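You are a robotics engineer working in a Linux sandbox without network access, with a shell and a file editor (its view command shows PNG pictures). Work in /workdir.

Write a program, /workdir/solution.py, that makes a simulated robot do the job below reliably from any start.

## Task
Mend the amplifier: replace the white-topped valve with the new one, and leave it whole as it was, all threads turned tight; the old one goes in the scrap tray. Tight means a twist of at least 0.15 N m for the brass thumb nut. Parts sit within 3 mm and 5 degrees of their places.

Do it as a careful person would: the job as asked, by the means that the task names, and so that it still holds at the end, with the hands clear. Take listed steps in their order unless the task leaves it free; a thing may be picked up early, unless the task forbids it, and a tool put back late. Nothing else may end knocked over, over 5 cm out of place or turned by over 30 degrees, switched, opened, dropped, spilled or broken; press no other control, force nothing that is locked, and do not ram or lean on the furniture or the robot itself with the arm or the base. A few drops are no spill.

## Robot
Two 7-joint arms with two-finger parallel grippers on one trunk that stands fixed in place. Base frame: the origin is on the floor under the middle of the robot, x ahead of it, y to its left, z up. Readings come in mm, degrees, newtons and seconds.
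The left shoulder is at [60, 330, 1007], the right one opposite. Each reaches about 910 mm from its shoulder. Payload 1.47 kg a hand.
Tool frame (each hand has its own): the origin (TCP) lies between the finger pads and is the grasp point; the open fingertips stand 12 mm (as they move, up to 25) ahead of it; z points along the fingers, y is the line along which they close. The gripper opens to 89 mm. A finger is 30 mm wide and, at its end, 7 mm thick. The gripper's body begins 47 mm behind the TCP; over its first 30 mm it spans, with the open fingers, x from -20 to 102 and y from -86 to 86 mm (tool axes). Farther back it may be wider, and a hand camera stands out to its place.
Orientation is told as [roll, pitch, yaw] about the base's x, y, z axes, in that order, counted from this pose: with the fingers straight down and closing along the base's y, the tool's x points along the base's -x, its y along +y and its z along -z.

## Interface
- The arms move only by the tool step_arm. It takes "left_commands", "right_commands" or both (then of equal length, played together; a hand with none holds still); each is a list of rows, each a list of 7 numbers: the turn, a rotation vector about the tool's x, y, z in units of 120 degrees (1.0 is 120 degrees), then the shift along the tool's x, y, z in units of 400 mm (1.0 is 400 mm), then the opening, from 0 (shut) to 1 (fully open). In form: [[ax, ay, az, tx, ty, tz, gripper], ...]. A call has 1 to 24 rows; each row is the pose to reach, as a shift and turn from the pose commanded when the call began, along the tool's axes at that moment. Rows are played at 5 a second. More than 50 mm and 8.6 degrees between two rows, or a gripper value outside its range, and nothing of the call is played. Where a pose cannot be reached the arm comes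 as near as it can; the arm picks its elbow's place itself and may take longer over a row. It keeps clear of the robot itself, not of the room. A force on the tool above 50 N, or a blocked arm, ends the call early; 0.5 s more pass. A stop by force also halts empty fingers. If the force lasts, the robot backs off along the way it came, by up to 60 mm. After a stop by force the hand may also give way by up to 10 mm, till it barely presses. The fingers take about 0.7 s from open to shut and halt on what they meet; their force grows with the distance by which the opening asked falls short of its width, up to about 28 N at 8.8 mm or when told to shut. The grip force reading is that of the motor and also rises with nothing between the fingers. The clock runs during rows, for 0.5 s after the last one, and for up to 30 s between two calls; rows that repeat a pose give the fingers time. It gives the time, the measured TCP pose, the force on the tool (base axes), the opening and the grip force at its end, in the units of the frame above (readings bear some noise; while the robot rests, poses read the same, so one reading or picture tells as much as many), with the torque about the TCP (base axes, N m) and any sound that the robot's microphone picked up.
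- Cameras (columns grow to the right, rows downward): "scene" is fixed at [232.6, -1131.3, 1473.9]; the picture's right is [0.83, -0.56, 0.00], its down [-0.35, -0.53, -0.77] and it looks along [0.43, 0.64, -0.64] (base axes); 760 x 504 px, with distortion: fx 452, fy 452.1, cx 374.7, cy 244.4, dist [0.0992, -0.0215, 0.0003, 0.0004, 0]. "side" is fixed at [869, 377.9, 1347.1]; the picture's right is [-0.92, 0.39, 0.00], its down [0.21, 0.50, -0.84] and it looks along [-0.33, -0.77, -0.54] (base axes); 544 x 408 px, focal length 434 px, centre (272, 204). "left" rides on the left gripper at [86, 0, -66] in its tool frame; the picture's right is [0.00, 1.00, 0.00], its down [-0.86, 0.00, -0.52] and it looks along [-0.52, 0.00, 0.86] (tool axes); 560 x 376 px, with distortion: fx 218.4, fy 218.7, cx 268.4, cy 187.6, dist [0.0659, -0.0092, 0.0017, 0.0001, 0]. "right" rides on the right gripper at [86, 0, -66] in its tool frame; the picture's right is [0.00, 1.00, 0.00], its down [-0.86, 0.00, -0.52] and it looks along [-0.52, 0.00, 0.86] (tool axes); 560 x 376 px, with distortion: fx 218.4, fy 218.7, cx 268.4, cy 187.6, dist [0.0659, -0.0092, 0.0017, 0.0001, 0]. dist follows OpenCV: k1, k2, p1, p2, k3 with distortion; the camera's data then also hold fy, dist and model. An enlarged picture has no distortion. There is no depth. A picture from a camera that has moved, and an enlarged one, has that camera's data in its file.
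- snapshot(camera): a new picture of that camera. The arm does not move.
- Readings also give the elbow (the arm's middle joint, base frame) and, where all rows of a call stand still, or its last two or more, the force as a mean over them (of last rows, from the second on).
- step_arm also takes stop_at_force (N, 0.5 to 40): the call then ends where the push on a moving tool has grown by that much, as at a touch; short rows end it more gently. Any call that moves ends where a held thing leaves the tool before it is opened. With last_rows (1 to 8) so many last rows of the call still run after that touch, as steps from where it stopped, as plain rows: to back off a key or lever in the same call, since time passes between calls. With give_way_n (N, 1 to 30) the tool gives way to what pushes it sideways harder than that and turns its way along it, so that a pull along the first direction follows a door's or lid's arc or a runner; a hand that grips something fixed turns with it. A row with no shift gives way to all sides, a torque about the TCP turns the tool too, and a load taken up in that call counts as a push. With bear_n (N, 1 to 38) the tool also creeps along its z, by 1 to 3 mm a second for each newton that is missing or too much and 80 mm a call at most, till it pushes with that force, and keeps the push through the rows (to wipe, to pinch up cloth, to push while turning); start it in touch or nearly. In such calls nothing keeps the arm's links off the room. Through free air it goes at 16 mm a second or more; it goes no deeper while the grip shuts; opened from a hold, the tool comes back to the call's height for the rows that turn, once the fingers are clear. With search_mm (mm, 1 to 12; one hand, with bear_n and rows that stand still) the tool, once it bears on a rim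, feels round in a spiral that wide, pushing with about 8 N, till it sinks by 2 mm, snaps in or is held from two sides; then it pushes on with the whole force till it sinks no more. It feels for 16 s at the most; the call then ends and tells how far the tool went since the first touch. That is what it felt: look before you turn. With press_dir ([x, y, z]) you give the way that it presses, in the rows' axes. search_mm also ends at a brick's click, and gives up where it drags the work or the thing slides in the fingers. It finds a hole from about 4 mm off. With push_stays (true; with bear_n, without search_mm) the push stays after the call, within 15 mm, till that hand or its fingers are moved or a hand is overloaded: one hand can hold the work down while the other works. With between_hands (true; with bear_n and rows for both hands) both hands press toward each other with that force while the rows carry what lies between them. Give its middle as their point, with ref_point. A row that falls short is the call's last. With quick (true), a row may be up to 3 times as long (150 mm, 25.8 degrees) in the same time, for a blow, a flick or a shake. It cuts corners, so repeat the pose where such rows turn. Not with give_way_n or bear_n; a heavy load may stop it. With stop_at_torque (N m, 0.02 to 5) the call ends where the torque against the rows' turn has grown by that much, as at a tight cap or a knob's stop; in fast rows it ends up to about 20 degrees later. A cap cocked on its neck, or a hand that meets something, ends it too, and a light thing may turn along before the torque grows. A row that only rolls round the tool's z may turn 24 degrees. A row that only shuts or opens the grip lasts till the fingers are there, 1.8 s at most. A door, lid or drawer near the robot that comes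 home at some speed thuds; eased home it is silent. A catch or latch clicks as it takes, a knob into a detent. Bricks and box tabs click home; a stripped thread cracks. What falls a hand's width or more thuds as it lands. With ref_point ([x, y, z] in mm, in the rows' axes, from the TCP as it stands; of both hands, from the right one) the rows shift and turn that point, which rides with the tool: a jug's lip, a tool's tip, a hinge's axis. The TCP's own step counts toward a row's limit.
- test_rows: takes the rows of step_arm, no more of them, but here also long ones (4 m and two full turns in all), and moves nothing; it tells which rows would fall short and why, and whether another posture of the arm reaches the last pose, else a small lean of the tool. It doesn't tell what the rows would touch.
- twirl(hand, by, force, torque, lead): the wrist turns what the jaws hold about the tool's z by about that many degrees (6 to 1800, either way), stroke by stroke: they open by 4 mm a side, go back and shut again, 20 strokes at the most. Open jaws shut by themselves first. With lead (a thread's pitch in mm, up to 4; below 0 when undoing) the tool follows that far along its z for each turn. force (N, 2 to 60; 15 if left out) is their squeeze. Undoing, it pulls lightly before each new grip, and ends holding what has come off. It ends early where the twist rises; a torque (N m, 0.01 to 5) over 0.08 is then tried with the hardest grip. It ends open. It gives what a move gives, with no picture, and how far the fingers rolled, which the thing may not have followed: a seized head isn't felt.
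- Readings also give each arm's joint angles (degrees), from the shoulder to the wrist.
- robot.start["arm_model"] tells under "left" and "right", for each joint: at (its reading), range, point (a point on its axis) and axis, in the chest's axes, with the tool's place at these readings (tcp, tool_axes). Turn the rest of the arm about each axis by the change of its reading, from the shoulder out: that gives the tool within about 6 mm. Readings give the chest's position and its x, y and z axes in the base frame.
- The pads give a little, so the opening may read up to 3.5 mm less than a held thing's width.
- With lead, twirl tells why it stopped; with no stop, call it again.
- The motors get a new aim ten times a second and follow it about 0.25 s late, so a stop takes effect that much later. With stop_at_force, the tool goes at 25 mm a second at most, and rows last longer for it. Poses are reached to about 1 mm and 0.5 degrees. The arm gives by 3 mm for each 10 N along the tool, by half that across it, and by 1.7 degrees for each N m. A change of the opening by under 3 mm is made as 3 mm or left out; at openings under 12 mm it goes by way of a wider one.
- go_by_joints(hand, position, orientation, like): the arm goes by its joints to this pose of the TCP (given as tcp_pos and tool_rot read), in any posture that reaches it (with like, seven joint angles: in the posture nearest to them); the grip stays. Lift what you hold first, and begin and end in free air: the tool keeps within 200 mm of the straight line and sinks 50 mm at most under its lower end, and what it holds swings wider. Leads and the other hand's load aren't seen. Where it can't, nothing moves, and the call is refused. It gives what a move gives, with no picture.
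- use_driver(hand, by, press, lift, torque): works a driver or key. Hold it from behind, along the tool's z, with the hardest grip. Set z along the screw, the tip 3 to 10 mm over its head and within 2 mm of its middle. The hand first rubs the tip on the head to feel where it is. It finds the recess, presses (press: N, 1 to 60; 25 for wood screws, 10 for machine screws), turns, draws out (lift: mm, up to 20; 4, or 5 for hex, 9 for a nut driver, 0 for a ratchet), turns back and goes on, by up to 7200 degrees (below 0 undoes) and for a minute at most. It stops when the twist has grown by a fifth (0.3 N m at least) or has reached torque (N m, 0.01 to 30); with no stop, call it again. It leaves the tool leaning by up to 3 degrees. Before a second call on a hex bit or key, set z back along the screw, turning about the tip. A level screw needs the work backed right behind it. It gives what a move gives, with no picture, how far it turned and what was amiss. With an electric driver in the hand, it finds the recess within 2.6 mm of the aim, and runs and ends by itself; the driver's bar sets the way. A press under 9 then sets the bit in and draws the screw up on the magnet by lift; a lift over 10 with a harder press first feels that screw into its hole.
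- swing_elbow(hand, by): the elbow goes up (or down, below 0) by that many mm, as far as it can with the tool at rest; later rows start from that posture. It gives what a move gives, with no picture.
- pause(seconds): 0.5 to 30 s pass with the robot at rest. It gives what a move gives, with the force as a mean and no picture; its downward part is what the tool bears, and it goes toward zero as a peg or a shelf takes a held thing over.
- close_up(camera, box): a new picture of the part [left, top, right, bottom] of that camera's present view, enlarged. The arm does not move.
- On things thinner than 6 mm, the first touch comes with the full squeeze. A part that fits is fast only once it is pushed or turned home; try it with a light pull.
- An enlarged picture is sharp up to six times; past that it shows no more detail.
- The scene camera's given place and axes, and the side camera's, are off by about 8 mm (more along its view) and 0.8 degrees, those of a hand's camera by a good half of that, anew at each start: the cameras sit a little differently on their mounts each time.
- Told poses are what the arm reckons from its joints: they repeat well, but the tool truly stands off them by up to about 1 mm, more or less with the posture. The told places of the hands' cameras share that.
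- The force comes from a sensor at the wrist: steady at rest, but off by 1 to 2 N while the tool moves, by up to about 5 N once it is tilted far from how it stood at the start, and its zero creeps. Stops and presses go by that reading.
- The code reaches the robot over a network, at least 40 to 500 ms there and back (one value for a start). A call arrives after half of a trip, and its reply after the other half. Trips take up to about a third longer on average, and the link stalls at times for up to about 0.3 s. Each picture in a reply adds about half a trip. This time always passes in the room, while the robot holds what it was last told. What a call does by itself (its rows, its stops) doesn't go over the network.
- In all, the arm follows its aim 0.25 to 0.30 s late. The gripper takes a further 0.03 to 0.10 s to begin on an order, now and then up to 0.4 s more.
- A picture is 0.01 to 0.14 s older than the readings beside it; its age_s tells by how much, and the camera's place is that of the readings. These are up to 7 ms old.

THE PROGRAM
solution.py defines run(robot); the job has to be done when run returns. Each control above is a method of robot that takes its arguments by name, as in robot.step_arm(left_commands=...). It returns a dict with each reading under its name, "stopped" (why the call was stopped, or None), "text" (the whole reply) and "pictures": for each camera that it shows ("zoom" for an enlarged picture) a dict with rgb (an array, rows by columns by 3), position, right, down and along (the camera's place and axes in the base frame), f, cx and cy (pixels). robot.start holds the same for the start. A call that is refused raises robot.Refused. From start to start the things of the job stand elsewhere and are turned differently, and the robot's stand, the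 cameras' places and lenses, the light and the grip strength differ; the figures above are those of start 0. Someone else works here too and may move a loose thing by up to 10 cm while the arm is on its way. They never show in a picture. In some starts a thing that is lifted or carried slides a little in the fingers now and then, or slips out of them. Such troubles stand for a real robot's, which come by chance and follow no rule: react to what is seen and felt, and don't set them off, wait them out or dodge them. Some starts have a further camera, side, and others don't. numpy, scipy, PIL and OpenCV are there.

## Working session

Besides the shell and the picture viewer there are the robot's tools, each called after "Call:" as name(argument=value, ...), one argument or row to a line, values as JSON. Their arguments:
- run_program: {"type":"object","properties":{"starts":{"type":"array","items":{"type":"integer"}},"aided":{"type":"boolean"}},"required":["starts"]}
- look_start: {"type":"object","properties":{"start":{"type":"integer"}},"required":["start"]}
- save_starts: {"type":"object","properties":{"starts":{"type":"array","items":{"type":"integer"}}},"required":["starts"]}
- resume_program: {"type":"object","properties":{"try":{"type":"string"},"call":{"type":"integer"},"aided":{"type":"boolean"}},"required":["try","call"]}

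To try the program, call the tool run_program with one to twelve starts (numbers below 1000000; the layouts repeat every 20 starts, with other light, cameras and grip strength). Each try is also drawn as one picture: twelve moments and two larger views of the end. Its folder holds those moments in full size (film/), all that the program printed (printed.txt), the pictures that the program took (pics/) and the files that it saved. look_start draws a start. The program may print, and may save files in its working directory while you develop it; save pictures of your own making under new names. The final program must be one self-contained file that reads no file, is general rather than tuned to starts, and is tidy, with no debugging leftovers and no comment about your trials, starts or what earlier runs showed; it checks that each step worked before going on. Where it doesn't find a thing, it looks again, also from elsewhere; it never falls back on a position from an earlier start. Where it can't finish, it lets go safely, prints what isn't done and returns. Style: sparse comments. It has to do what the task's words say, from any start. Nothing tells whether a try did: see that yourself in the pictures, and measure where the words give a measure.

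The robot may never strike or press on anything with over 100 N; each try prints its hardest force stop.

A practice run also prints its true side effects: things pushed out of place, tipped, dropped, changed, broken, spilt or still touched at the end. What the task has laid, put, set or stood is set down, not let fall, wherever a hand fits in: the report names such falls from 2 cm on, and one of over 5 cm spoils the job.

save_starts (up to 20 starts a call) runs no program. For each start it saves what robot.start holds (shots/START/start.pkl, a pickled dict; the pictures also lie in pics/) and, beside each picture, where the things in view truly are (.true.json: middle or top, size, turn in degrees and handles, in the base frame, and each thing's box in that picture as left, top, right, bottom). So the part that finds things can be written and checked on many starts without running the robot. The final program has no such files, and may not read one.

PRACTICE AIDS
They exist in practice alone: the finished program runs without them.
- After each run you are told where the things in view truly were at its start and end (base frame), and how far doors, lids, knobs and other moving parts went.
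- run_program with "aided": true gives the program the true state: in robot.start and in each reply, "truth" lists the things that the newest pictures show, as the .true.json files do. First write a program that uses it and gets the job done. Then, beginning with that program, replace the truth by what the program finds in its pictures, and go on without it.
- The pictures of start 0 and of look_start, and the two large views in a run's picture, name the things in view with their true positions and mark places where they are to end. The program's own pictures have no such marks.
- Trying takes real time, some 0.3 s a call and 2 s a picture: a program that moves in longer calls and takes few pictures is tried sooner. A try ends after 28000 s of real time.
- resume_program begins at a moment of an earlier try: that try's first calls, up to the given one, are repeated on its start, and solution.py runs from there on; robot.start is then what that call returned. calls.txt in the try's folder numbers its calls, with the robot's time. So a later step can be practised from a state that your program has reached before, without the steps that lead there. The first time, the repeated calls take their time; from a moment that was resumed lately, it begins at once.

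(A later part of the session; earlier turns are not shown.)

```bash
cd /workdir; cat src/10_geometry.py src/20_arm.py src/30_view.py
```

```text
"""Replace the white-topped valve of a valve amplifier. Lengths are in mm, angles in degrees."""
import collections
import copy
import functools
import itertools

import cv2
import numpy as np
from scipy.spatial.transform import Rotation

X, Y, Z = np.eye(3)
BENCH = 740.0
JAWS = 88.8
NOTHING = np.zeros((0, 4))


class Setback(Exception):
    """A step did not work."""


# ---------------------------------------------------------------- poses (4 x 4, often stacked)

def unit(v):
    return v / np.maximum(np.linalg.norm(v, axis=-1, keepdims=True), 1e-9)


def shift(v):
    v = np.asarray(v, float)
    T = np.tile(np.eye(4), v.shape[:-1] + (1, 1))
    T[..., :3, 3] = v
    return T


def turn(rotvec):
    v = np.asarray(rotvec, float)
    T = np.tile(np.eye(4), v.shape[:-1] + (1, 1))
    T[..., :3, :3] = Rotation.from_rotvec(v.reshape(-1, 3), degrees=True).as_matrix().reshape(v.shape + (3,))
    return T


def about(axis, angle):
    return turn(np.multiply.outer(np.asarray(angle, float), axis))


def up(height):
    return shift(np.multiply.outer(np.asarray(height, float), Z))


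def flat(x, y, z, yaw=0.0):
    return shift(np.stack(np.broadcast_arrays(x, y, z), -1)) @ about(Z, yaw)


def inv(T):
    return np.linalg.inv(T)


def pos(T):
    return T[..., :3, 3]


def apply(T, points):
    return np.asarray(points, float) @ np.swapaxes(T[..., :3, :3], -1, -2) + pos(T)[..., None, :]


def rotvec(T):
    return Rotation.from_matrix(T[:3, :3]).as_rotvec(degrees=True)


def azimuth(v):
    return np.degrees(np.arctan2(v[..., 1], v[..., 0]))


def yaw_of(T):
    return azimuth(T[..., :3, 0])


def slant(T):
    return np.degrees(np.arccos(np.clip(T[..., 2, 2], -1, 1)))


def wrap(angle):
    return (angle + 180) % 360 - 180


def gap(A, B):
    return np.linalg.norm(pos(A) - pos(B), axis=-1)


def swing(A, B):
    return np.degrees(np.arccos(np.clip((np.sum(A[..., :3, :3] * B[..., :3, :3], (-1, -2)) - 1) / 2, -1, 1)))


def between(A, B, shares):
    shares = np.asarray(shares, float)[:, None]
    return shift(shares * (pos(B) - pos(A))) @ A @ turn(shares * rotvec(inv(A) @ B))


def back(T, distance):
    """A tool pose drawn back along the fingers."""
    return T @ up(-np.asarray(distance, float))


def ring(radius, height, angles):
    a = np.radians(angles)
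    return np.stack(np.broadcast_arrays(radius * np.cos(a), radius * np.sin(a), height), -1)


def grid(*axes):
    return [a.ravel() for a in np.meshgrid(*axes, indexing="ij")]


def lattice(xs, ys, zs):
    return np.stack(grid(xs, ys, zs), -1).astype(float)


def circle(step):
    return np.arange(-180., 180, step)


DOWN = about(Y, 180)


# ---------------------------------------------------------------- the arms

def tip_reach(opening):
    return np.sqrt(55 ** 2 - (opening / 2 - 9) ** 2) - 29.8


def hand_balls(opening):
    """Balls (x, y, z, radius) that cover fingers, gripper and camera, in the tool frame."""
    tip = tip_reach(opening)
    balls = [(0, 0, -125, 60), (0, 0, -180, 58), (86, 0, -74, 27), (62, 0, -115, 25)]
    for side in (-1, 1):
        balls += [(0, side * 24, -84, 32), (0, side * (opening / 4 + 31), tip / 2 - 76, 19)]
        for back, out, r in ((3.5, 3.5, 3.5), (13, 4.5, 4.5), (23, 6, 6), (33, 8, 8), (45, 14, 11), (59, 23, 13)):
            balls += [(x * (17 - r), side * (opening / 2 + out), tip - back, r) for x in (-1, 0, 1)]
    return np.array(balls)


def placed(T, balls):
    centres = apply(T, balls[:, :3])
    return np.concatenate([centres, np.broadcast_to(balls[:, 3:], centres.shape[:-1] + (1,))], -1)


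def beside(x, y, prism):
    """Level distance from a prism: (x, y, yaw, half length, half width, corner radius, top)."""
    px, py, yaw, hx, hy, r, _ = prism
    c, s, dx, dy = np.cos(np.radians(yaw)), np.sin(np.radians(yaw)), x - px, y - py
    return np.hypot(np.maximum(abs(c * dx + s * dy) - hx, 0), np.maximum(abs(c * dy - s * dx) - hy, 0)) - r


def clearance(balls, prisms):
    x, y, z, radius = np.moveaxis(balls, -1, 0)
    least = np.full(x.shape, 1000.0)
    for prism in prisms:
        least = np.minimum(least, np.hypot(np.maximum(beside(x, y, prism), 0), np.maximum(z - prism[6], 0)))
    return (least - radius).min(-1)


def ground(x, y, prisms):
    return np.max([np.full(np.shape(x), BENCH)] + [(beside(x, y, prism) <= 0) * prism[6] for prism in prisms], 0)


def headroom(balls):
    return (balls[..., 2] - balls[..., 3]).min(-1) - BENCH


class Chain:
    """Kinematics of one arm; solved with the elbow in the arm's upright plane."""

    def __init__(self, model, chest):
        self.limits = np.array(model["range"], float)
        self.points = np.array(model["point"]) + chest
        self.axes = unit(np.array(model["axis"]))
        self.tool = shift(np.array(model["tcp"]) + chest)
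        self.tool[:3, :3] = Rotation.from_matrix(np.array(model["tool_axes"]).T).as_matrix()
        links = self.links(-np.array(model["at"]))
        self.points = np.array([apply(T, [p])[0] for T, p in zip(links, self.points)])
        self.axes = np.round([T[:3, :3] @ a for T, a in zip(links, self.axes)])
        self.tool = links[-1] @ self.tool
        self.shoulder = self.points[0]

    def links(self, q):
        T, out = np.eye(4), []
        for i in range(7):
            T = T @ shift(self.points[i]) @ about(self.axes[i], q[..., i]) @ shift(-self.points[i])
            out.append(T)
        return out

    def place(self, q):
        """The tool's pose, and balls that cover forearm and wrist."""
        links = self.links(q)
        elbow, wrist, knuckle = (apply(links[i], self.points[i:i + 1]) for i in (3, 5, 6))
        centres = np.concatenate([elbow + k * (wrist - elbow) for k in (0, .3, .6, 1)] + [knuckle], -2)
        radii = np.broadcast_to(np.array([[85], [70], [75], [80], [62.]]), centres.shape[:-1] + (1,))
        return links[-1] @ self.tool, np.concatenate([centres, radii], -1)

    def solve(self, T):
        """Joint angles for stacked poses, and a cost of each posture (infinite if out of reach)."""
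        upper, fore = self.points[3] - self.shoulder, self.points[5] - self.points[3]
        offset = pos(self.tool) - self.points[5]
        a, b = np.linalg.norm(upper), np.linalg.norm(fore)
        z, p = T[..., :3, 2], pos(T) - self.shoulder
        hinge = unit(np.cross(z, np.cross(np.cross(Z, p - offset[2] * z), z)))
        for _ in range(14):
            wrist = p - offset[2] * z - offset[0] * np.cross(hinge, z)
            out, far = unit(wrist * [1, 1, 0]), np.linalg.norm(wrist, axis=-1)
            bend = np.arccos(np.clip((far ** 2 - a * a - b * b) / (2 * a * b), -1, 1))
            lift = np.arccos(wrist[..., 2] / far) - np.arctan2(b * np.sin(bend), a + b * np.cos(bend))
            pitch = (lift + bend - np.arctan2(fore[0], fore[2]))[..., None]
            forearm, normal = out * np.sin(pitch) + Z * np.cos(pitch), np.cross(Z, out)
            step = np.cross(z, forearm)
            miss = np.sum(hinge * forearm, -1)
            step = unit(step * np.sign(np.sum(step * hinge, -1, keepdims=True)))
            used, hinge = hinge, unit(hinge + .6 * step * np.minimum(1, 30 * abs(miss))[..., None])

        def angle(u, v, axis):
            return np.arctan2(np.sum(np.cross(u, v) * axis, -1), np.sum(u * v, -1))

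        q2 = lift - np.arctan2(upper[0], upper[2])
        q = np.degrees(np.stack([np.arctan2(out[..., 1], out[..., 0]), q2, 0 * q2, pitch[..., 0] - q2,
                                 angle(normal, used, forearm), angle(forearm, z, used),
                                 angle(used, -T[..., :3, 1], z)], -1)) * self.axes.sum(-1)
        room = np.minimum(q - self.limits[:, 0], self.limits[:, 1] - q).min(-1)
        fine = (far < a + b - 5) & (far > 230) & (abs(miss) < .01) & (room > 22) & (q[..., 1] > -65)
        stretch = np.clip((far - (a + b - 45)) / 40, 0, 1)
        cost = 2.5 * stretch ** 2 + 3 * stretch ** 10 + (q[..., 6] / 150) ** 4 + (q[..., 4] / 90) ** 2
        return q, np.where(fine, cost + np.exp(-(q[..., 5] / 15) ** 2), np.inf)

# ---------------------------------------------------------------- pictures

CAMERA = shift([86.2, 0, -65.8]) @ about(Y, -31.15) @ about(Z, 90)


def ramp(value, low, high):
    return np.clip((value - low) / (high - low), 0, 1)


def sample(image, uv):
    flat_uv = uv.reshape(-1, 2).astype(np.float32)
    padded = np.resize(flat_uv, (-(-len(flat_uv) // 1024), 1024, 2))
    values = cv2.remap(image, padded, None, cv2.INTER_LINEAR, borderMode=cv2.BORDER_REPLICATE)
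    return values.reshape(-1, *image.shape[2:])[:len(flat_uv)].reshape(uv.shape[:-1] + image.shape[2:])


def hidden(points, eye, balls):
    """Which points lie behind one of the balls."""
    rays, centres = points - eye, balls[:, :3] - eye
    along = unit(rays) @ centres.T
    return ((np.sum(centres ** 2, -1) - along ** 2 < balls[:, 3] ** 2) & (along > 0)
            & (along < np.linalg.norm(rays, axis=-1, keepdims=True))).any(-1)


class View:
    """A picture with its camera; a hand's camera is corrected by what is known of its mount."""

    def __init__(self, picture, hand=None):
        self.rgb = picture["rgb"]
        self.size = np.array(self.rgb.shape[1::-1])
        self.focal = np.array([picture["f"], picture.get("fy", picture["f"])])
        self.centre = np.array([picture["cx"], picture["cy"]])
        self.dist = picture.get("dist", np.zeros(5))
        self.told = shift(picture["position"])
        self.told[:3, :3] = Rotation.from_matrix(
            np.array([picture["right"], picture["down"], picture["along"]]).T).as_matrix()
        self.hand, self.blurred, self.blockers = hand, {}, NOTHING
        self.clear = np.zeros(self.rgb.shape[:2], np.uint8)
        self.clear[2:-2, 2:-2] = 1
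        if hand:
            hand.offsets.append(pos(hand.pose) - pos(self.told @ inv(CAMERA)))
            self.bias = np.mean(hand.offsets, 0)
            self.blockers = placed(self.tool, hand.load)
            self.hide_fingers(self.tool, hand.opening, 1 if hand.calibrated else 4)

    @property
    def tool(self):
        return shift(self.bias) @ self.told @ inv(CAMERA)

    @property
    def pose(self):
        return self.tool @ self.hand.camera if self.hand else self.told

    def pixels(self, points):
        T = self.pose
        p = (points - pos(T)) @ T[:3, :3]
        x, y = np.moveaxis(p[..., :2] / np.maximum(p[..., 2:], 1e-3), -1, 0)
        k1, k2, p1, p2, k3 = self.dist
        r = np.minimum(x * x + y * y, 3)
        bent = [x * k + 2 * p1 * x * y + p2 * (r + 2 * x * x), y * k + p1 * (r + 2 * y * y) + 2 * p2 * x * y]
        return np.clip(self.centre + self.focal * np.stack(bent, -1), -9999, 9999)

    def hide_fingers(self, tool, opening, spare=1):
        tip = tip_reach(opening)
        parts = [[(x, y, z) for x in (-40, 25) for y in (-70, 70) for z in (-47, -60)]]
        for side in (-1, 1):
            parts.append([(x * (16 + spare), side * (opening / 2 + out), tip - depth) for x in (-1, 1) for depth, out in
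                          ((-spare, -spare), (-spare, 6 + spare), (45, -spare), (45, 14 + spare))])
            parts.append([(x * 15, side * y, z) for x in (-1, 1) for y, z in
                          ((opening / 2 + 2, tip - 45), (opening / 2 + 28, tip - 48), (15, -60), (65, -60))])
        for part in parts:
            uv = self.pixels(apply(tool, part))
            cv2.fillConvexPoly(self.clear, cv2.convexHull(uv.astype(np.int32)), 0)

    def sees(self, points):
        return (sample(self.clear, self.pixels(points)) > 0) & ~hidden(points, pos(self.pose), self.blockers)

    def smooth(self, width):
        return cv2.GaussianBlur(self.rgb.astype(np.float32), (0, 0), width)

    def lifted(self, width):
        """The smoothed picture with its shadows lifted, to find edges in."""
        width = round(width, 1)
        if width not in self.blurred:
            self.blurred = {width: 18 * np.sqrt(self.smooth(width) + 4)}
        return self.blurred[width]

    def colours(self):
        """Maps of how much each pixel is of a kind, judged against the grey-blue of the bench."""
        small = self.smooth(3)[::6, ::6].reshape(-1, 3) + 4
        small = small[small.mean(1) >= np.percentile(small.mean(1), 45)]
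        blueness = small[:, 2] / small[:, 0]
        bench = np.median(small[blueness >= np.percentile(blueness, 80)], 0)
        log = np.log((self.smooth(.8) + 10) / (bench + 6))
        red, yellow, light = log[..., 0] - log[..., 1], log[..., 1] - log[..., 2], log.mean(-1)
        return {
            "red": ramp(red, .2, .45) * ramp(red - yellow, 0, .2),
            "brass": ramp(yellow, .35, .65) * ramp(yellow - red, 0, .2),
            "wood": ramp(yellow, .12, .22) * ramp(yellow, .8, .6) * ramp(red, .45, .3) * ramp(light, -.45, -.15),
            "blue": ramp(yellow, -.1, -.3),
            "dark": ramp(light, -.35, -.75),
            "paper": ramp(light, .1, .3) * ramp(abs(yellow), .22, .15),
            "bench": ramp(abs(red + yellow), .17, .09) * ramp(light, -.55, -.3) * ramp(light, .4, .25),
        }


def overhead(views, kind, x, y, z, grow=0):
    """The share of the views in which each place of a level grid is of this kind."""
    points = np.stack(np.broadcast_arrays(x, y, z), -1)
    total, count = 0, .01
    for view in views:
        seen = view.sees(points)
        values = sample(view.colours[kind], view.pixels(points)) * seen
        total = total + cv2.dilate(values, np.ones((2 * grow + 1,) * 2)) * seen
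        count = count + seen
    return (total / np.maximum(count, min(len(views), 1.5))).astype(np.float32)


def around(point, radius):
    return point[0] - radius, point[0] + radius, point[1] - radius, point[1] + radius


def seek(views, patches, yaws, area=(50, 1150, -1100, 900), step=5, avoid=(), props=()):
    """The level pose, on the bench or on props, at which the patches fit best, and the score of that."""
    x, y = np.meshgrid(np.arange(area[0], area[1], step), np.arange(area[2], area[3], step), indexing="ij")
    z, scores, layers = ground(x, y, props), np.zeros((len(yaws),) + x.shape, np.float32), {}
    pad = int(max(np.linalg.norm(places[:, :2], axis=1).max() for _, places, _, _ in patches) / step) + 2
    for kind, places, weight, slack in patches:
        for place, cells in zip(places, np.swapaxes(apply(about(Z, yaws), places), 0, 1)):
            key = kind, place[2], slack
            if key not in layers:
                layers[key] = np.pad(overhead(views, kind, x, y, z + place[2], int(slack / step + .5)), pad)
            for score, (i, j) in zip(scores, np.round(cells[:, :2] / step).astype(int) + pad):
                score += weight / len(places) * layers[key][i:i + x.shape[0], j:j + x.shape[1]]
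    scores[:, ground(x, y, avoid) > BENCH] = -9
    k, i, j = np.unravel_index(scores.argmax(), scores.shape)
    return flat(x[i, j], y[i, j], z[i, j], yaws[k]), scores.max() / sum(max(p[2], 0) for p in patches)
```

```bash
cd /workdir; cat src/32_edges.py src/40_things.py
```

```text
# ---------------------------------------------------------------- fitting outlines to pictures
# An outline has a row per point: place (3), direction (3), and +1 or -1 if its inside is lighter or darker.

def arc(x, y, z, radius, light=0, angles=np.arange(0, 360, 15)):
    return np.c_[ring(radius, z, angles) + [x, y, 0], ring(1, 0, np.add(angles, 90)), np.full(len(angles), light)]


def stroke(a, b, light=0, spacing=5):
    a, b = np.array(a, float), np.array(b, float)
    count = int(np.linalg.norm(b - a) / spacing) + 2
    points = np.linspace(a, b, count + 2)[1:-1]
    return np.c_[points, np.tile(unit(b - a), (count, 1)), np.full(count, light)]


def flanks(eye, radius, z0, z1, light=0, spacing=2):
    """The two edges of an upright cylinder, seen from eye."""
    half = np.degrees(np.arccos(min(radius / max(np.hypot(*eye[:2]), 1e-6), 1)))
    low, high = (ring(radius, z, azimuth(eye) + np.array([half, -half])) for z in (z0, z1))
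    return np.vstack([stroke(low[0], high[0], light, spacing), stroke(high[1], low[1], light, spacing)])


def rim(eye, z, radius, side=0, light=0):
    """The near (side 0) or far (side 180) half of a cylinder's rim."""
    return arc(0, 0, z, radius, light, azimuth(eye) + side + np.arange(-72, 73, 8.))


def dome(eye, z, radius):
    ray = eye - z * Z
    across = unit(np.cross(ray, X + .01 * Y))
    axes = np.array([across, np.cross(unit(ray), across), unit(ray)])
    sine = radius / np.linalg.norm(ray)
    rows = arc(0, 0, radius * sine, radius * np.sqrt(1 - sine ** 2), 0, np.arange(0, 360, 8.))
    rows = np.c_[rows[:, :3] @ axes + z * Z, rows[:, 3:6] @ axes, rows[:, 6]]
    return rows[rows[:, 2] > z - 3]


def frame(x0, x1, y0, y1, z, light=0, spacing=5):
    corners = [(x0, y0, z), (x1, y0, z), (x1, y1, z), (x0, y1, z)]
    return np.vstack([stroke(a, b, light, spacing) for a, b in zip(corners, corners[1:] + corners[:1])])


class Trace:
    """An outline as one picture should show it."""

    def __init__(self, view, outline, T):
        rows = outline(apply(inv(T), [pos(view.pose)])[0])
        seen = view.sees(apply(T, rows[:, :3]))
        rows, self.count = rows[seen], max(seen.sum(), .4 * len(seen))
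        self.view, self.points, self.light = view, rows[:, :3], rows[:, 6]
        along = unit(view.pixels(apply(T, rows[:, :3] + .1 * rows[:, 3:6])) - self.pixels(T))
        self.normal = along[:, ::-1] * [1, -1]
        self.scale = view.focal[0] / ((apply(T, self.points) - pos(view.pose)) @ view.pose[:3, 2])

    def pixels(self, T):
        return self.view.pixels(apply(T, self.points))

    def strength(self, uv, image, width):
        slope = sample(image, uv + width * self.normal) - sample(image, uv - width * self.normal)
        return np.where(self.light, np.maximum(self.light * slope.mean(-1), 0), np.sqrt((slope ** 2).mean(-1)))

    def score(self, T, blur):
        """How well stacked poses lie on edges that are about blur mm wide."""
        width = max(blur * np.median(self.scale) / 2, .8)
        return np.tanh(self.strength(self.pixels(T), self.view.lifted(width), width) / 14).sum(-1) / self.count

    def match(self, T, reach):
        """Finds the edge across each point, within reach mm."""
        uv, steps = self.pixels(T), np.linspace(-1, 1, 33)[:, None]
        width = max(.15 * np.median(self.scale), .9)
        offsets = steps * np.maximum(reach * self.scale, 2)
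        s = self.strength(uv + offsets[..., None] * self.normal, self.view.lifted(width), width)
        peak = (s[1:-1] >= s[:-2]) & (s[1:-1] > s[2:])
        k, i = (np.sqrt(s[1:-1]) * peak * (1 - .6 * steps[1:-1] ** 2)).argmax(0) + 1, np.arange(len(uv))
        a, b, c = s[k - 1, i], s[k, i], s[k + 1, i]
        found = offsets[k, i] + (offsets[1] - offsets[0]) * (c - a) / np.maximum(4 * b - 2 * a - 2 * c, 1e-6)
        self.weight = peak[k - 1, i] * np.clip((b - 3) / 8, 0, 1)
        self.found = uv + np.where(self.weight > 0, found, 0)[:, None] * self.normal

    def misses(self, T):
        return np.sum((self.pixels(T) - self.found) * self.normal, -1) / self.scale

    def support(self, T, tolerance=.6):
        return np.sum(self.weight * (abs(self.misses(T)) < tolerance)) / self.count


def solve_pose(traces, place, p, spread, noise):
    """Robust fit of the numbers that place() turns into a pose; spread is how far each is likely to be off 0."""
    def misses(p):
        T = place(p)
        return np.concatenate([t.misses(T) for t in traces])

    trust = np.concatenate([t.weight for t in traces])
    for _ in range(4):
        r = misses(p)
        J = np.array([misses(p + d) - r for d in np.eye(len(p)) * .01]).T * 100
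        step = np.zeros(len(p))
        for _ in range(5):
            w = trust / (1 + ((r + J @ step) / noise) ** 2) ** 2 / (4 * noise) ** 2
            step = -np.linalg.solve(J.T * w @ J + np.diag(spread ** -2.), J.T * w @ r + p / spread ** 2)
        p = p + step
    return p


def scan(views, outline, T, shifts, turns, blur):
    """The best few of these shifts and turns of T, given in its own axes, each with its score."""
    found = []
    for base in T @ turns:
        poses = shift(shifts @ T[:3, :3].T) @ base
        traces = [trace for trace in (Trace(view, outline, base) for view in views) if len(trace.points) > 8]
        if traces:
            scores = sum(trace.score(poses, blur) for trace in traces) / len(views)
            found.append((poses[scores.argmax()], scores.max()))
    return sorted(found, key=lambda fit: -fit[1])[:3]


def best(fits, default=None):
    return max(fits, key=lambda fit: fit[1], default=(default, 0))


def span(reach, step):
    return step * np.arange(-int(reach / step), int(reach / step) + 1)


def refine(view, outline, T, spread, reaches=(2, 1.2, .8)):
    """Fits T by those shifts and turns whose spread is not 0; gives it with the share of edges met."""
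    spread = np.array(spread, float)
    free = np.eye(6)[spread > 0]

    def place(p):
        return T @ shift((p @ free)[:3]) @ turn((p @ free)[3:])

    p = np.zeros(len(free))
    for reach in reaches:
        trace = Trace(view, outline, place(p))
        if len(trace.points) <= 8:
            return T, 0
        trace.match(place(p), reach)
        p = solve_pose([trace], place, p, free @ spread, reach / 2.5)
    return place(p), trace.support(place(p))


def locate(view, outline, T, spread):
    """Searches for an outline within the spread (three shifts, three turns) of T, in its own axes."""
    size = np.linalg.norm(outline(500 * Z)[:, :3], axis=1).max()
    for step in max(max(spread[:3]) / 8, .8) * 1.2 ** np.arange(12):
        spans = [span(*pair) for pair in zip(spread, [step] * 3 + [np.degrees(1.5 * step / size)] * 3)]
        if np.prod([len(values) for values in spans]) < 12000:
            break
    guesses = scan([view], outline, T, lattice(*spans[:3]), turn(lattice(*spans[3:])), step) + [(T, 0)]
    return best(refine(view, outline, guess, spread, (max(2 * step, 2), 2, 1.2, .8)) for guess, _ in guesses)


# ---------------------------------------------------------------- the things
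# Patches are (kind, places, weight, slack), placed from a thing's middle and from the bench.

def grip(lean, height, depth, roll=0, aside=0):
    """A tool pose that closes across a thing's z axis at a height, the tips reaching depth past that place."""
    return (up(height) @ about(Y, -np.asarray(lean)) @ about(Z, np.add(roll, 180)) @ DOWN
            @ flat(aside, 0, np.add(depth, -24.6)))


class Thing:
    """Its pose is kept relative to a parent: another thing, a hand, or None for the room."""
    resting, balls, patches = np.eye(4), NOTHING, ()
    least_support, viewing, obliquity = .6, 170, 0

    def __init__(self, name):
        self.name, self.parent, self.offset = name, None, None
        self.sure = self.propped = False
        self.home = self.perch = None

    @property
    def pose(self):
        return self.offset if self.parent is None else self.parent.pose @ self.offset

    @property
    def in_hand(self):
        return isinstance(self.parent, Hand)

    @property
    def stored(self):
        rest = up(BENCH) @ self.resting
        return self.parent is None and abs(pos(self.pose - rest)[2]) < 2 and abs(slant(self.pose) - slant(rest)) < 4

    def put(self, pose, parent=None):
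        self.parent, self.offset = parent, pose if parent is None else inv(parent.pose) @ pose

    def mount(self, parent, home):
        self.parent, self.offset, self.home, self.sure = parent, home, home.copy(), True

    def lose(self, spot):
        self.put(spot @ self.resting)
        self.sure = self.propped = False

    def box(self, x, y, half_x, half_y, radius, top):
        x, y, top = apply(self.pose, [[x, y, top]])[0]
        return x, y, yaw_of(self.pose), half_x, half_y, radius, top

    def prisms(self):
        return [(x, y, 0, 0, 0, r, z + r) for x, y, z, r in placed(self.pose, self.balls)]

    def extent(self, margin):
        points = apply(self.pose, self.outline(500 * Z)[:, :3])
        return (points[:, None] + ring(margin, 0, circle(45))).reshape(-1, 3)

    def spread(self, pose, reach):
        return reach, reach, 0, 0, 0, min(reach, 12)

    def fit(self, view, reach):
        return locate(view, self.outline, self.pose, self.spread(self.pose, reach))

    def seated(self, perch):
        """Poses and spreads in which it may sit in a perch."""
        return [(perch, self.spread(perch, 4))]

    def toppled(self, perch):
        """Poses and spreads in which it may have fallen about a perch."""
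        return []

    def shuns(self, other):
        """Whether it cannot lie where the other stands."""
        return not (isinstance(self, Holder) or isinstance(other, Holder)) or isinstance(other, (Amplifier, Tray))

    def places(self):
        """Its pose, and those that are the same by symmetry."""
        return self.pose[None]

    def layings(self, spots, costs):
        """Poses in which it is let go to rest on these spots, and their costs."""
        return spots @ self.resting, costs

    def settled(self, laying):
        return laying


class Amplifier(Thing):
    """Its x points to the front panel, its y along the row of valves."""
    turns = circle(4)
    least_support, viewing = .42, 290
    balls = np.array([[-49, y, 80, 38] for y in (-115, -75, 80, 112)], float)
    patches = [("brass", lattice([40], [-82, 82], [160]), 1.5, 8),
               ("blue", lattice([-50], [-18, 24], [82]), 1, 8),
               ("dark", lattice([40], [-60, -36, -12, 12], [145]), .5, 0),
               ("dark", lattice([-48], [-115, -80, 80, 110], [95]), .7, 0),
               ("red", lattice([85], [-120, -60, 0, 50], [30]), .7, 5),
               ("red", lattice([-48, 40], [-110, 0, 110], [30]), -.5, 0),
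               ("wood", lattice([-48, 40], [-110, 0, 110], [30]), -1, 0)]

    def outline(self, eye):
        return np.vstack([arc(-49.8, y, 102.4, 12.2, 1) for y in (-18, 24)]
                         + [arc(40, y, 96.5, r, light) for y in (-127.8, 127.8) for r, light in ((4.55, -1), (10.2, 1))]
                         + [frame(-70.45, -28.5, -133.9, -50.3, 115.1, 0, 14), frame(-65.1, -28.4, 60.1, 131.7, 105.5, 0, 14)])

    def spread(self, pose, reach):
        return reach, reach, 0, 0, 0, reach / 2

    def fit(self, view, reach):
        """One picture tells less than the four that placed it, so only a clear move counts."""
        pose, support = super().fit(view, reach)
        return self.pose if gap(pose, self.pose) < 3 and swing(pose, self.pose) < 1.5 else pose, support

    def prisms(self):
        return [self.box(*box) for box in (
            (0, 0, 86, 151, 0, 53), (95, 88, 10, 34, 0, 43), (-49, -95, 38, 44, 0, 118), (-45, 94, 33, 38, 0, 112),
            (-50, 3, 0, 21, 15, 105), (40, -128, 0, 0, 11, 98), (40, 128, 0, 0, 11, 98),
            (40, -82, 0, 0, 5.5, 161), (40, 82, 0, 0, 5.5, 161))]


class Socket(Thing):
    """Its origin is the middle of the valve that it takes."""
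    least_support = .4

    def outline(self, eye):
        return np.vstack([rim(eye, -36, 17, 0, 1), arc(0, 0, -36, 4.45, -1, np.arange(45, 320, 20))]
                         + [arc(*ring(8.73, -36, angle), 1.28, -1, circle(60)) for angle in circle(45) + 22.5])

    def spread(self, pose, reach):
        return 4, 4, 0, 0, 0, 0

    def prisms(self):
        return [self.box(0, 0, 0, 0, 17, -36)]


class Leaflet(Thing):
    turns = circle(4)
    patches = [("paper", np.vstack([lattice([90 - .7 * z], ys, [z]) for z in (10, 120, 250)]), weight, slack)
               for ys, weight, slack in (([-200, -100, 0, 100, 200], 1, 5), ([-235, 235], -.7, 0))]
    patches += [("paper", lattice([120], [-180, -90, 0, 90, 180], [0]), -.5, 0)]

    def prisms(self):
        return [self.box(-5 - .35 * z, 0, 105 - .35 * z, 220, 15, z + 45) for z in range(0, 265, 45)]


class Tray(Thing):
    turns, viewing, least_support = np.arange(0, 180, 6.), 220, .5
    patches = [("red", lattice([-45, 0, 45], [-58, -20, 20, 58], [20]), 1, 0),
               ("red", lattice([-68, 68], [-50, 0, 50], [20]), -.3, 0),
               ("red", lattice([-35, 35], [-83, 83], [20]), -.2, 0)]

    def outline(self, eye):
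        rows = np.vstack([frame(-55, 55, -70, 70, 30, 0, 8), frame(-52, 52, -67, 67, 30, 0, 8)])
        return rows[(abs(rows[:, 0]) < 45) | (abs(rows[:, 1]) < 60)]

    def prisms(self):
        return ([self.box(x, 0, 0, 68, 3, 31) for x in (-53.5, 53.5)]
                + [self.box(0, y, 53, 0, 3, 31) for y in (-68.5, 68.5)] + [self.box(0, 0, 55, 70, 0, 4)])

    def beds(self):
        """Where a valve can lie in it, and what each place costs."""
        x, y, yaw = grid([-14, 0, 14], [-8, 0, 8], circle(15))
        beds = flat(x, y, 4, yaw)
        slack = ([36, 51] - abs(apply(beds, [[-35, 0, 0], [35, 0, 0]])[..., :2])).min((1, 2))
        return beds[slack > 7], 6 * np.exp(-slack[slack > 7] / 8)


class Holder(Thing):
    turns = np.arange(0, 90, 10.)
    patches = [("wood", np.vstack([ring(25, 12, circle(90)), ring(38, 12, circle(90) + 45)]), 1, 0),
               ("wood", ring(62, 12, circle(30)), -1.5, 0),
               ("bench", ring(62, 12, circle(30)), .5, 0)]

    def outline(self, eye):
        return np.vstack([arc(0, 0, 24, 11.4, -1), arc(0, 0, 24, 24.07), frame(-35, 35, -35, 35, 7.4)])

    def prisms(self):
        return [self.box(0, 0, 35, 35, 0, 8), self.box(0, 0, 0, 0, 24.5, 24)]


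class Nut(Thing):
    """Its origin is the middle of its underside."""
    width, gape = 23.4, 34
    viewing, obliquity, height = 160, 30, 0
    turns, headings = np.zeros(1), circle(45)
    balls = np.array([[0, 0, 6.5, 12.5]])
    rims = np.vstack([ring(radius, z, circle(20)) for radius, z in ((11.7, 13), (11.7, 3.4), (7, 0))])
    patches = [("bench", ring(5, 8, circle(90)), -1, 0),
               ("brass", ring(5, 8, circle(90)), 1.5, 0),
               ("brass", ring(24, 8, circle(45)), -1.5, 0),
               ("bench", ring(30, 6, circle(45)), .8, 0)]

    @staticmethod
    def on_side(pose):
        return 45 < slant(pose) < 135

    @staticmethod
    def leans(pose):
        return 4 < slant(pose) % 90 < 86

    def outline(self, eye):
        rise = unit(eye)[2]
        rows = [rim(eye, 13, 11.5), rim(eye, 3.4, 11.5)]
        if rise > .15:
            rows += [arc(0, 0, 13, 3.3, -1), rim(eye, 13, 11.5, 180)]
        if rise < .15:
            rows += [rim(eye, 0, 7)]
        if rise < -.15:
            rows += [arc(0, 0, 0, 3.3, 1), rim(eye, 0, 7, 180)]
        if rise < -.6:
            rows += [rim(eye, 3.4, 11.5, 180)]
        if abs(rise) < .6:
            rows += [flanks(eye, 11.5, 3.4, 13, 0, 1)]
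        return np.vstack(rows)

    def spread(self, pose, reach):
        if self.leans(pose):
            return min(reach, 5), min(reach, 5), min(reach, 5), 20, 20, 0
        return (0, reach, reach, 20, 0, 0) if self.on_side(pose) else (reach, reach, 0, 0, 0, 0)

    def tumbled(self, pose, eye, tilts, headings):
        """Other ways of lying on the same ground, in which its head shows in the same place."""
        tilt, heading = grid(tilts, headings)
        turned, head = about(Z, heading) @ about(Y, tilt) @ up(-8.2), apply(pose, [[0, 0, 8.2]])[0]
        heights = apply(pose, self.rims)[:, 2].min() - apply(turned, self.rims)[..., 2].min(1)
        return shift(eye + np.outer((heights - eye[2]) / (head - eye)[2], head - eye)) @ turned

    def fit(self, view, reach):
        """Far from its place it may lie in any way; the more brass a pose covers, the likelier it is."""
        def merit(fit):
            hull = cv2.convexHull(view.pixels(apply(fit[0], self.rims)).astype(np.int32))
            inside = cv2.fillConvexPoly(np.zeros_like(view.clear), hull, 1)
            area = (22 * view.focal[0] / gap(view.pose, self.pose)) ** 2
            return fit[1] + (inside * view.colours["brass"]).sum() / area - .15 * self.leans(fit[0])

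        fits = [super().fit(view, reach)]
        for tilts, step in (([0, 180], 360), ([90], 36), ([30, 60, 120, 150], 72)) if reach > 10 else ():
            if max(fits, key=merit)[1] < .78:
                poses = self.tumbled(fits[0][0], pos(view.pose), tilts, circle(step))
                fits += [locate(view, self.outline, pose, self.spread(pose, 9)) for pose in poses]
        return max(fits, key=merit)

    def shuns(self, other):
        return isinstance(other, (Nut, Leaflet))

    def places(self):
        return self.pose @ about(Z, [0] if self.in_hand else circle(15))

    def grips_from_above(self, aside=0):
        lean, aside = grid([0, 4, 8, 12, 20], aside)
        a = np.radians(lean)
        return grip(lean, 8, (6.1 - (15 + abs(aside)) * np.sin(a)) / np.cos(a), 0, aside), lean / 4 + abs(aside) / 2

    def grips(self, pose):
        """Upright it is best taken from above; a corner of the pads reaches under things and turns it over."""
        lying = int(round(slant(pose) / 90))
        leans, height, inset = (([30, 45, 60], 8, 4.3), ([45, 55, 65, 78, 90, 110, 130], 8.2, 7),
                                ([120, 127, 135, 155, 180], 5.5, 4.3))[lying]
        lean, roll, side = grid(leans, [0, 180], [-1, 1])
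        corners = grip(lean, height, inset, roll, side * (15 - inset)), 4 + lean / 15
        return corners if lying else [np.concatenate(pair) for pair in zip(self.grips_from_above([0, 9, -9]), corners)]

    def layings(self, spots, costs):
        tilt, height, extra = np.array([[0, 0, 0], [20, 11, 4], [35, 9, 4.5], [35, 13, 5], [52, 12, 7], [52, 19, 9],
                                        [90, 13, 14], [90, 22, 15], [180, 13, 20]]).T
        return (spots[:, None] @ up(height) @ about(Y, tilt)).reshape(-1, 4, 4), np.add.outer(costs, extra).ravel()

    def settled(self, laying):
        return flat(*pos(laying)[:2], BENCH)


class Bar(Thing):
    """Its origin is the middle of its top, its y runs along it."""
    width, gape = 39, 58
    resting, viewing = up(12), 190
    turns, headings = np.arange(0, 180, 5.), circle(15)
    balls = np.array([[x, y, -6, 11] for x in (-11, 11) for y in np.linspace(-89, 89, 9)])
    patches = [("bench", lattice([-11, 11], [-88, -60, -12, 12, 60, 88], [12]), -1, 0),
               ("dark", lattice([-11, 11], [-88, -60, -12, 12, 60, 88], [12]), .5, 0),
               ("bench", np.vstack([lattice([-38, 38], [-70, 0, 70], [6]), lattice([0], [-115, 115], [6])]), 1, 0)]

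    def outline(self, eye):
        return np.vstack([frame(-19.5, 19.5, -98, 98, 0)] + [arc(0, y, 0, 9) for y in (-36, 36)]
                         + [arc(0, y, 0, 3.5, 0, circle(30)) for y in (-82, 82)])

    def spread(self, pose, reach):
        return (reach, reach, 4, 3, 6, 5) if self.propped else super().spread(pose, reach)

    def seated(self, perch):
        return [(perch, (3, 3, 0, 0, 0, 2))]

    def toppled(self, perch):
        return [(perch @ flat(x, 0, 8, yaw), (15, 25, 10, 10, 30, 8)) for x, yaw in zip(*grid([-15, 15], span(30, 15)))]

    def lose(self, spot):
        super().lose(spot if abs(wrap(yaw_of(spot) - yaw_of(self.pose))) < 90 else spot @ about(Z, 180))

    def prisms(self):
        return super().prisms() if self.propped else [self.box(0, 0, 19.5, 98, 0, 0)]

    def grips(self, pose):
        along, spin, lean, roll = grid([0, 20, -20, 42, -42], [90, -90], [0, 10, 20], [0, 180])
        return flat(0, along, 0, spin) @ grip(lean, 0, 10.5 - .22 * lean, roll), lean / 4 + abs(along) / 4


class Valve(Thing):
    """Its z runs from the pins to the dome; once it is keyed, its x points through the red stripe."""
    width, gape = 29.5, 43
    keyed, snapped, tolerance = False, False, 3.8
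    resting = up(15.3) @ about(Y, 91.3)
    turns, headings = circle(15), circle(30)
    balls = np.array([[0, 0, z, r] for z, r in ((-39, 11), (-26, 18), (-8, 15), (6, 15), (20, 15), (34.6, 15))])
    patches = [("bench", lattice([-26, -13, 0, 13, 26, 39], [-6, 6], [16]), -1, 0),
               ("dark", lattice([-26, 39], [-6, 6], [16]), 1, 3),
               ("red", lattice([-26], [-6, 6], [20]), .4, 0),
               ("bench", np.vstack([lattice([-30, 0, 30], [-38, 38], [16]), lattice([-70, 70], [0], [16])]), 1, 0)]

    def lose(self, spot):
        super().lose(spot)
        self.keyed = self.snapped = False

    def outline(self, eye):
        rows = np.vstack([flanks(eye, 15.95, -35, -16, 0, 1.5), flanks(eye, 14.46, -12, 33, 0, 3),
                          rim(eye, -35.75, 15.95), rim(eye, -15.8, 15.95)])
        rows = rows[~hidden(rows[:, :3], eye, self.balls[2:] - [0, 0, 0, .8])]
        return np.vstack([rows, rim(eye, 24.3, 14.46), dome(eye, 34.6, 14.5)])

    def extent(self, margin):
        return (apply(self.pose, [[0, 0, -34], [0, 0, 34]])[:, None] + (12 + margin) * np.r_[np.eye(3), -np.eye(3)]).reshape(-1, 3)

    def spread(self, pose, reach):
        if self.propped:
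            return 5, reach, reach, 1.5 * reach, 5, 0
        return (reach, reach, 0, 1, 1, 0) if slant(pose) < 45 else (0, reach, reach, 1.5 * reach, 0, 0)

    def fit(self, view, reach):
        """Far from its place it may also lie the other way round."""
        turns = about(Z, [0, 180] if reach > 10 else [0])
        poses = shift(pos(self.pose)) @ turns @ shift(-pos(self.pose)) @ self.pose
        return best(locate(view, self.outline, pose, self.spread(pose, reach)) for pose in poses)

    def seated(self, perch):
        return [(perch, (4, 4, 12, 5, 5, 0))] if slant(perch) < 45 else [(perch, (0, 35, 25, 35, 0, 0))]

    def toppled(self, perch):
        heading, tilt = grid(circle(40), [25, 50, 75])
        poses = perch @ flat(0, 0, -38, heading) @ about(Y, tilt) @ up(42)
        return [(pose, (12, 16, 16, 18, 13, 0)) for pose in poses] if slant(perch) < 45 else []

    def places(self):
        free = not self.keyed and (self.propped or self.in_hand or slant(self.pose) < 45)
        return self.pose @ about(Z, circle(15) if free else [0])

    def grips(self, pose):
        if self.keyed:
            spin, lean = grid(circle(6), [0, 8, 16, 24, 32, 42])
            return about(Z, spin) @ grip(lean, 24, 16 - lean / 6), lean / 6 + (abs(spin) > 56)
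        if slant(pose) < 45:
            lean, height = grid([0, 10, 20, 30, -10, -20, -30], [24, 32])
            return grip(lean, height, 16 - abs(lean) / 6), abs(lean) / 15 + (height - 24) / 2
        lean, height, roll, below = grid([35, 45, 55, 65, 78, 90, 110, 130], [-27, 4, 16, 26], [0, 180], [12, 7])
        a = np.radians(lean)
        return (grip(lean, height, (below - 15 * abs(np.cos(a))) / np.sin(a), roll),
                abs(height - 4) / 20 + 20 / lean + (12 - below))

    def layings(self, spots, costs):
        tilts = np.array([91.3, 78, 70, 62])
        poses = spots[:, None] @ shift([-35.75, 0, 0]) @ about(Y, tilts) @ shift([-15.95, 0, 35.75])
        return poses.reshape(-1, 4, 4), np.add.outer(costs, (91.3 - tilts) / 12).ravel()

    def settled(self, laying):
        return laying @ shift([15.95, 0, -35.75]) @ about(Y, -slant(laying)) @ shift([35.75, 0, 0]) @ self.resting

    def stripe(self, view):
        """The angle from its x at which the red stripe shows, or None."""
        angles = azimuth(apply(inv(self.pose), [pos(view.pose)])[0]) + np.arange(-76, 76, .5)
        points = apply(self.pose, ring(15.95, np.arange(-32, -18.)[:, None], angles))
        rgb = np.log(sample(view.smooth(1), view.pixels(points)) + 8)
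        red = np.median((rgb[..., 0] - rgb[..., 1]) * view.sees(points), 0)
        band = np.flatnonzero(red > (red.max() + np.median(red)) / 2)
        if red.max() - np.median(red) > .4 and 20 < len(band) <= np.ptp(band) + 1 < 46 and 0 < band[0] < len(red) - 46:
            return wrap(angles[band].mean())
        return None
```

```bash
cd /workdir; cat src/50_hand.py
```

```text
# ---------------------------------------------------------------- moving a hand

HOVER = 45


class Hand:
    def __init__(self, robot, name, obstacles):
        self.robot, self.name, self.obstacles = robot, name, obstacles
        self.chain = Chain(robot.start["arm_model"][name], np.array(robot.start["chest position"]))
        self.camera, self.calibrated, self.offsets = CAMERA, False, []
        self.held = None
        self.read(robot.start)
        self.aim, self.jaws = self.pose, JAWS

    @property
    def load(self):
        return placed(self.held.offset, self.held.balls) if self.held else NOTHING

    @property
    def holds(self):
        return abs(self.opening - self.held.width) < 5

    def above(self, goal):
        return pos(self.pose @ self.held.offset)[2] - pos(goal)[2]

    def read(self, reply):
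        def reading(key):
            return np.array(reply[f"{self.name}_{key}"], float)

        self.pose = shift(reading("tcp_pos"))
        self.pose[:3, :3] = Rotation.from_euler("xyz", reading("tool_rot"), degrees=True).as_matrix() @ DOWN[:3, :3]
        self.force, self.torque = reading("contact_force"), reading("wrist_torque")
        self.opening, self.joints = float(reading("opening")), reading("joint angles")
        self.stopped, self.text = reply.get("stopped") or "", reply.get("text") or ""

    def play(self, poses, jaws=None, **options):
        """Runs through absolute poses; tells whether the rows ran to their end."""
        jaws = np.broadcast_to(self.jaws if jaws is None else jaws, len(poses))
        for first in range(0, len(poses), 24):
            rows, last = [], np.zeros(3)
            for T, width in zip(poses[first:first + 24], jaws[first:]):
                step = inv(self.aim) @ T
                v = rotvec(step)
                last = min(v, v - 360 * unit(v), key=lambda w: np.linalg.norm(w - last))
                rows.append([float(x) for x in (*last / 120, *pos(step) / 400, width / JAWS)])
            self.read(self.robot.step_arm(**{f"{self.name}_commands": rows}, **options))
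            self.jaws = width
            self.aim = self.pose if self.stopped or "bear_n" in options else T
            if self.stopped:
                return False
        return True

    def line(self, goal, step=45, jaws=None, **options):
        count = int(max(gap(self.aim, goal) / step, swing(self.aim, goal) / 8)) + 1
        return self.play(between(self.aim, goal, np.minimum(np.arange(1, count + 2) / count, 1)), jaws, **options)

    def glide(self, goal, step=45, **options):
        """A straight move that begins in free air, and so can make up for a drifted aim."""
        self.true_aim()
        return self.line(goal, step, **options)

    def true_aim(self):
        drift = inv(self.aim) @ self.pose
        move, spin = pos(drift), rotvec(drift)
        self.aim = self.aim @ shift(move * (abs(move) > .7)) @ turn(spin * (abs(spin) > .35))

    def set_jaws(self, width):
        self.play([self.aim] * 2, width)

    def press(self, force, rows, **options):
        """Bears straight down; gives how far the hand sank."""
        before = pos(self.pose)[2]
        self.play([self.aim] * rows, bear_n=force, press_dir=(-self.aim[2, :3]).tolist(), **options)
        return before - pos(self.pose)[2]

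    def snapshot(self):
        reply = self.robot.snapshot(camera=self.name)
        return View(reply["pictures"][self.name], self)

    def lens(self):
        """What the camera would take in from here."""
        lens = View(self.robot.start["pictures"][self.name])
        lens.told, lens.blockers = self.pose @ self.camera, placed(self.pose, self.load)
        lens.hide_fingers(self.pose, self.opening)
        return lens

    def close_up(self, points):
        """An enlarged picture of these points."""
        lens = self.lens()
        uv = np.clip(lens.pixels(points), 0, lens.size)
        half = max(np.ptp(uv[:, 0]) / 2, np.ptp(uv[:, 1]) * .75, 47) * np.array([1, 2 / 3])
        half = np.minimum(half, lens.size / 2)
        middle = np.clip((uv.min(0) + uv.max(0)) / 2, half, lens.size - half)
        reply = self.robot.close_up(camera=self.name, box=[int(round(x)) for x in (*middle - half, *middle + half)])
        return View(reply["pictures"]["zoom"], self)

    def room(self, T, q, opening, prisms, load=NOTHING):
        """Clearance of hand, arm and load from things, and from the bench."""
        balls = np.concatenate([placed(T, np.vstack([hand_balls(opening), load])), self.chain.place(q)[1]], -2)
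        return clearance(balls, prisms), headroom(balls)

    def rate(self, T, opening, prisms, margin=.5, load=NOTHING):
        """What stacked poses cost; infinite where they are out of reach or come too near to something."""
        q, cost = self.chain.solve(T)
        fine = np.isfinite(cost)
        if fine.any():
            room, height = self.room(T[fine], q[fine], opening, prisms, load)
            cost[fine] += np.where(np.minimum(room, height) > margin, 4 * np.exp(-room / 8), np.inf)
        return cost

    def access(self, T, opening, prisms):
        """The same for poses that must also be reached from behind and from above."""
        cost = self.rate(T, opening, prisms)
        for hover in (back(T, HOVER), up(HOVER) @ T):
            fine = np.isfinite(cost)
            if fine.any():
                cost[fine] += self.rate(hover[fine], opening, prisms, 4) / 4
        return cost

    def vantages(self, point, distance, tilt, bearing, prisms):
        """Poses that show a point from about this distance, tilt and bearing, the best first."""
        bearings, tilts, rolls, extra = grid(bearing + circle(20), np.arange(0, 71, 10), circle(20), [0, 25, 70])
        rays = shift(point) @ about(Z, bearings) @ about(Y, tilts) @ about(Z, rolls)
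        T = rays @ up(distance + extra) @ DOWN @ inv(CAMERA)
        sight = placed(rays, np.array([[0, 0, z, 4] for z in range(15, 150, 15)]))
        screens = [prism for prism in prisms if beside(*point[:2], prism) > 8]
        cost = (slant(T @ DOWN) / 30 + slant(inv(about(Z, bearing) @ about(Y, tilt)) @ rays) / 12 + extra / 20
                + 4 * (clearance(sight, screens) < 0))
        likely = np.argsort(cost)[:3000]
        cost = cost[likely] + self.rate(T[likely], self.opening, prisms, 26, self.load)
        return T[likely][np.argsort(cost)[:min(np.isfinite(cost).sum(), 8)]]

    def face(self, point, distance, tilt=0, bearing=0):
        poses = self.vantages(point, distance, tilt, bearing, self.obstacles(self))
        return any(self.travel(T, insist=False) for T in poses)

    def overlook(self, hover, points):
        """Goes to a pose beside the hover from which neither fingers nor load hide the points."""
        offsets = lattice([-70, -35, 0, 35, 70], [-70, -35, 0, 35, 70], [0, 15, 45])
        T = shift(offsets) @ hover
        seen = self.lens().sees(apply(self.pose @ inv(T), points)).mean(-1)
        cost = self.rate(T, self.opening, self.obstacles(self), 12, self.load) / 4 - 8 * np.minimum(seen, .85)
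        cost += np.linalg.norm(offsets, axis=1) / 50
        self.travel(T[cost.argmin()] if cost.min() < np.inf else hover)

    def park(self):
        self.travel(self.hub(-28, 290))

    def line_is_free(self, A, B, prisms, margin):
        """Whether a straight move keeps the margin; near its ends it may be as tight as they are."""
        T = between(A, B, np.linspace(0, 1, int(max(gap(A, B) / 16, swing(A, B) / 8, 9))))
        q, cost = self.chain.solve(T)
        if not np.isfinite(cost[1:]).all() or abs(np.diff(q[1:], axis=0)).max() > 25:
            return False
        room = np.minimum(*self.room(T, q, self.opening, prisms, self.load))
        tight = [room[end] - .5 + .1 * np.linalg.norm(pos(T - T[end])[:, :2], axis=1) for end in (0, -1)]
        return (room >= np.minimum(np.minimum(*tight), margin)).all()

    def stages(self, T, prisms):
        """Poses in free air that a straight move joins to T, with their joint angles and costs."""
        found = []
        for height in (0, 35, 70, 110, 160, 220):
            offsets = np.vstack([[0, 0, height], ring(70, height, np.arange(0, 360, 45)),
                                 unit((self.chain.shoulder - pos(T)) * [1, 1, 0]) * 150 + height * Z])
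            S = shift(offsets) @ T
            q, cost = self.chain.solve(S)
            room = np.minimum(*self.room(S, q, self.opening, prisms, self.load))
            cost = np.where(room > 28, cost * 5 + np.hypot(*offsets[:, :2].T) + height, np.inf)
            free = (i for i in np.argsort(cost) if cost[i] < np.inf and self.line_is_free(T, S[i], prisms, 6))
            found += [(S[i], q[i], cost[i]) for i in itertools.islice(free, 3)]
        return found

    def hub(self, inward, radius):
        shoulder = self.chain.shoulder
        return shift(shoulder) @ about(Z, -np.sign(shoulder[1]) * inward) @ flat(radius, 0, 150, 180) @ DOWN

    def hubs(self):
        """Roomy poses in front of the robot, as stages."""
        T = self.hub(*grid([-15, 10, 35, 60], [290, 420]))
        return [hub for hub in zip(T, *self.chain.solve(T)) if hub[2] < np.inf]

    def travel(self, goal, insist=True):
        """Goes to a pose in free air, clear of all that is known; tells whether there was a way."""
        if gap(self.pose, goal) < 1.5 and swing(self.pose, goal) < 1:
            return True
        prisms = self.obstacles(self)
        if not (self.arch(goal, prisms) or self.detour(goal, prisms)):
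            if insist:
                raise Setback(f"there is no free way for the {self.name} hand")
            return False
        if not self.stopped and (gap(self.pose, goal) > 1.5 or swing(self.pose, goal) > 1):
            self.glide(goal)
        if self.stopped or gap(self.pose, goal) > 4:
            raise Setback(f"the {self.name} hand did not get where it was sent")
        return True

    def arch(self, goal, prisms):
        """Goes straight, or else up, across and down, if the goal is near enough for that."""
        start = self.pose
        farthest, widest = (480, 170) if self.held else (260, 60)
        if gap(start, goal) > farthest or swing(start, goal) > widest or abs(self.joints[2]) > 20:
            return False
        tops = max(pos(start)[2], pos(goal)[2]) + np.array([0, 20, 45, 80])
        for way in [[]] + [[up(top - pos(T)[2]) @ T for T in (start, goal)] for top in tops]:
            legs = [(A, B) for A, B in zip([start] + way, way + [goal]) if gap(A, B) + swing(A, B) > 1]
            if all(self.line_is_free(A, B, prisms, 12) for A, B in legs):
                for _, B in legs:
                    if not self.glide(B):
                        break
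                return True
        return False

    def link(self, starts, ends, prisms):
        """The cheapest pair of stages between which the joints can move freely."""
        for start, end in sorted(itertools.product(starts, ends), key=lambda pair: pair[0][2] + pair[1][2]):
            path = np.linspace(start[1], end[1], 25)
            if np.min(self.room(self.chain.place(path)[0], path, self.opening, prisms, self.load)) > 25:
                return start, end
        return None

    def detour(self, goal, prisms):
        """Goes by the joints from a free pose near here to one near the goal, checked from the true posture."""
        ends = self.stages(goal, prisms)
        for _ in range(6):
            q, cost = self.chain.solve(self.pose[None])
            drift = self.joints - q[0] if cost[0] < np.inf else 0
            starts = [(T, self.joints if gap(T, self.pose) < 1 else q + drift, cost)
                      for T, q, cost in self.stages(self.pose, prisms)] or [(self.pose, self.joints, 0)]
            direct = self.link(starts, ends, prisms)
            pair = direct or self.link(starts, [hub for hub in self.hubs() if self.link([hub], ends, prisms)], prisms)
            if not pair:
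                return False
            if gap(pair[0][0], self.pose) > 1:
                self.glide(pair[0][0])
            else:
                self.by_joints(*pair[1][:2])
                if direct:
                    return True
            if self.stopped:
                return True
        return False

    def by_joints(self, goal, q, splits=2):
        angles = Rotation.from_matrix((goal @ DOWN)[:3, :3]).as_euler("xyz", degrees=True)
        try:
            self.read(self.robot.go_by_joints(hand=self.name, position=pos(goal).tolist(),
                                              orientation=angles.tolist(), like=q.tolist()))
        except self.robot.Refused:
            if not splits:
                raise
            halfway = (self.joints + q) / 2
            self.by_joints(self.chain.place(halfway)[0], halfway, splits - 1)
            if not self.stopped:
                self.by_joints(goal, q, splits - 1)
        self.aim = self.pose if self.stopped else goal
```

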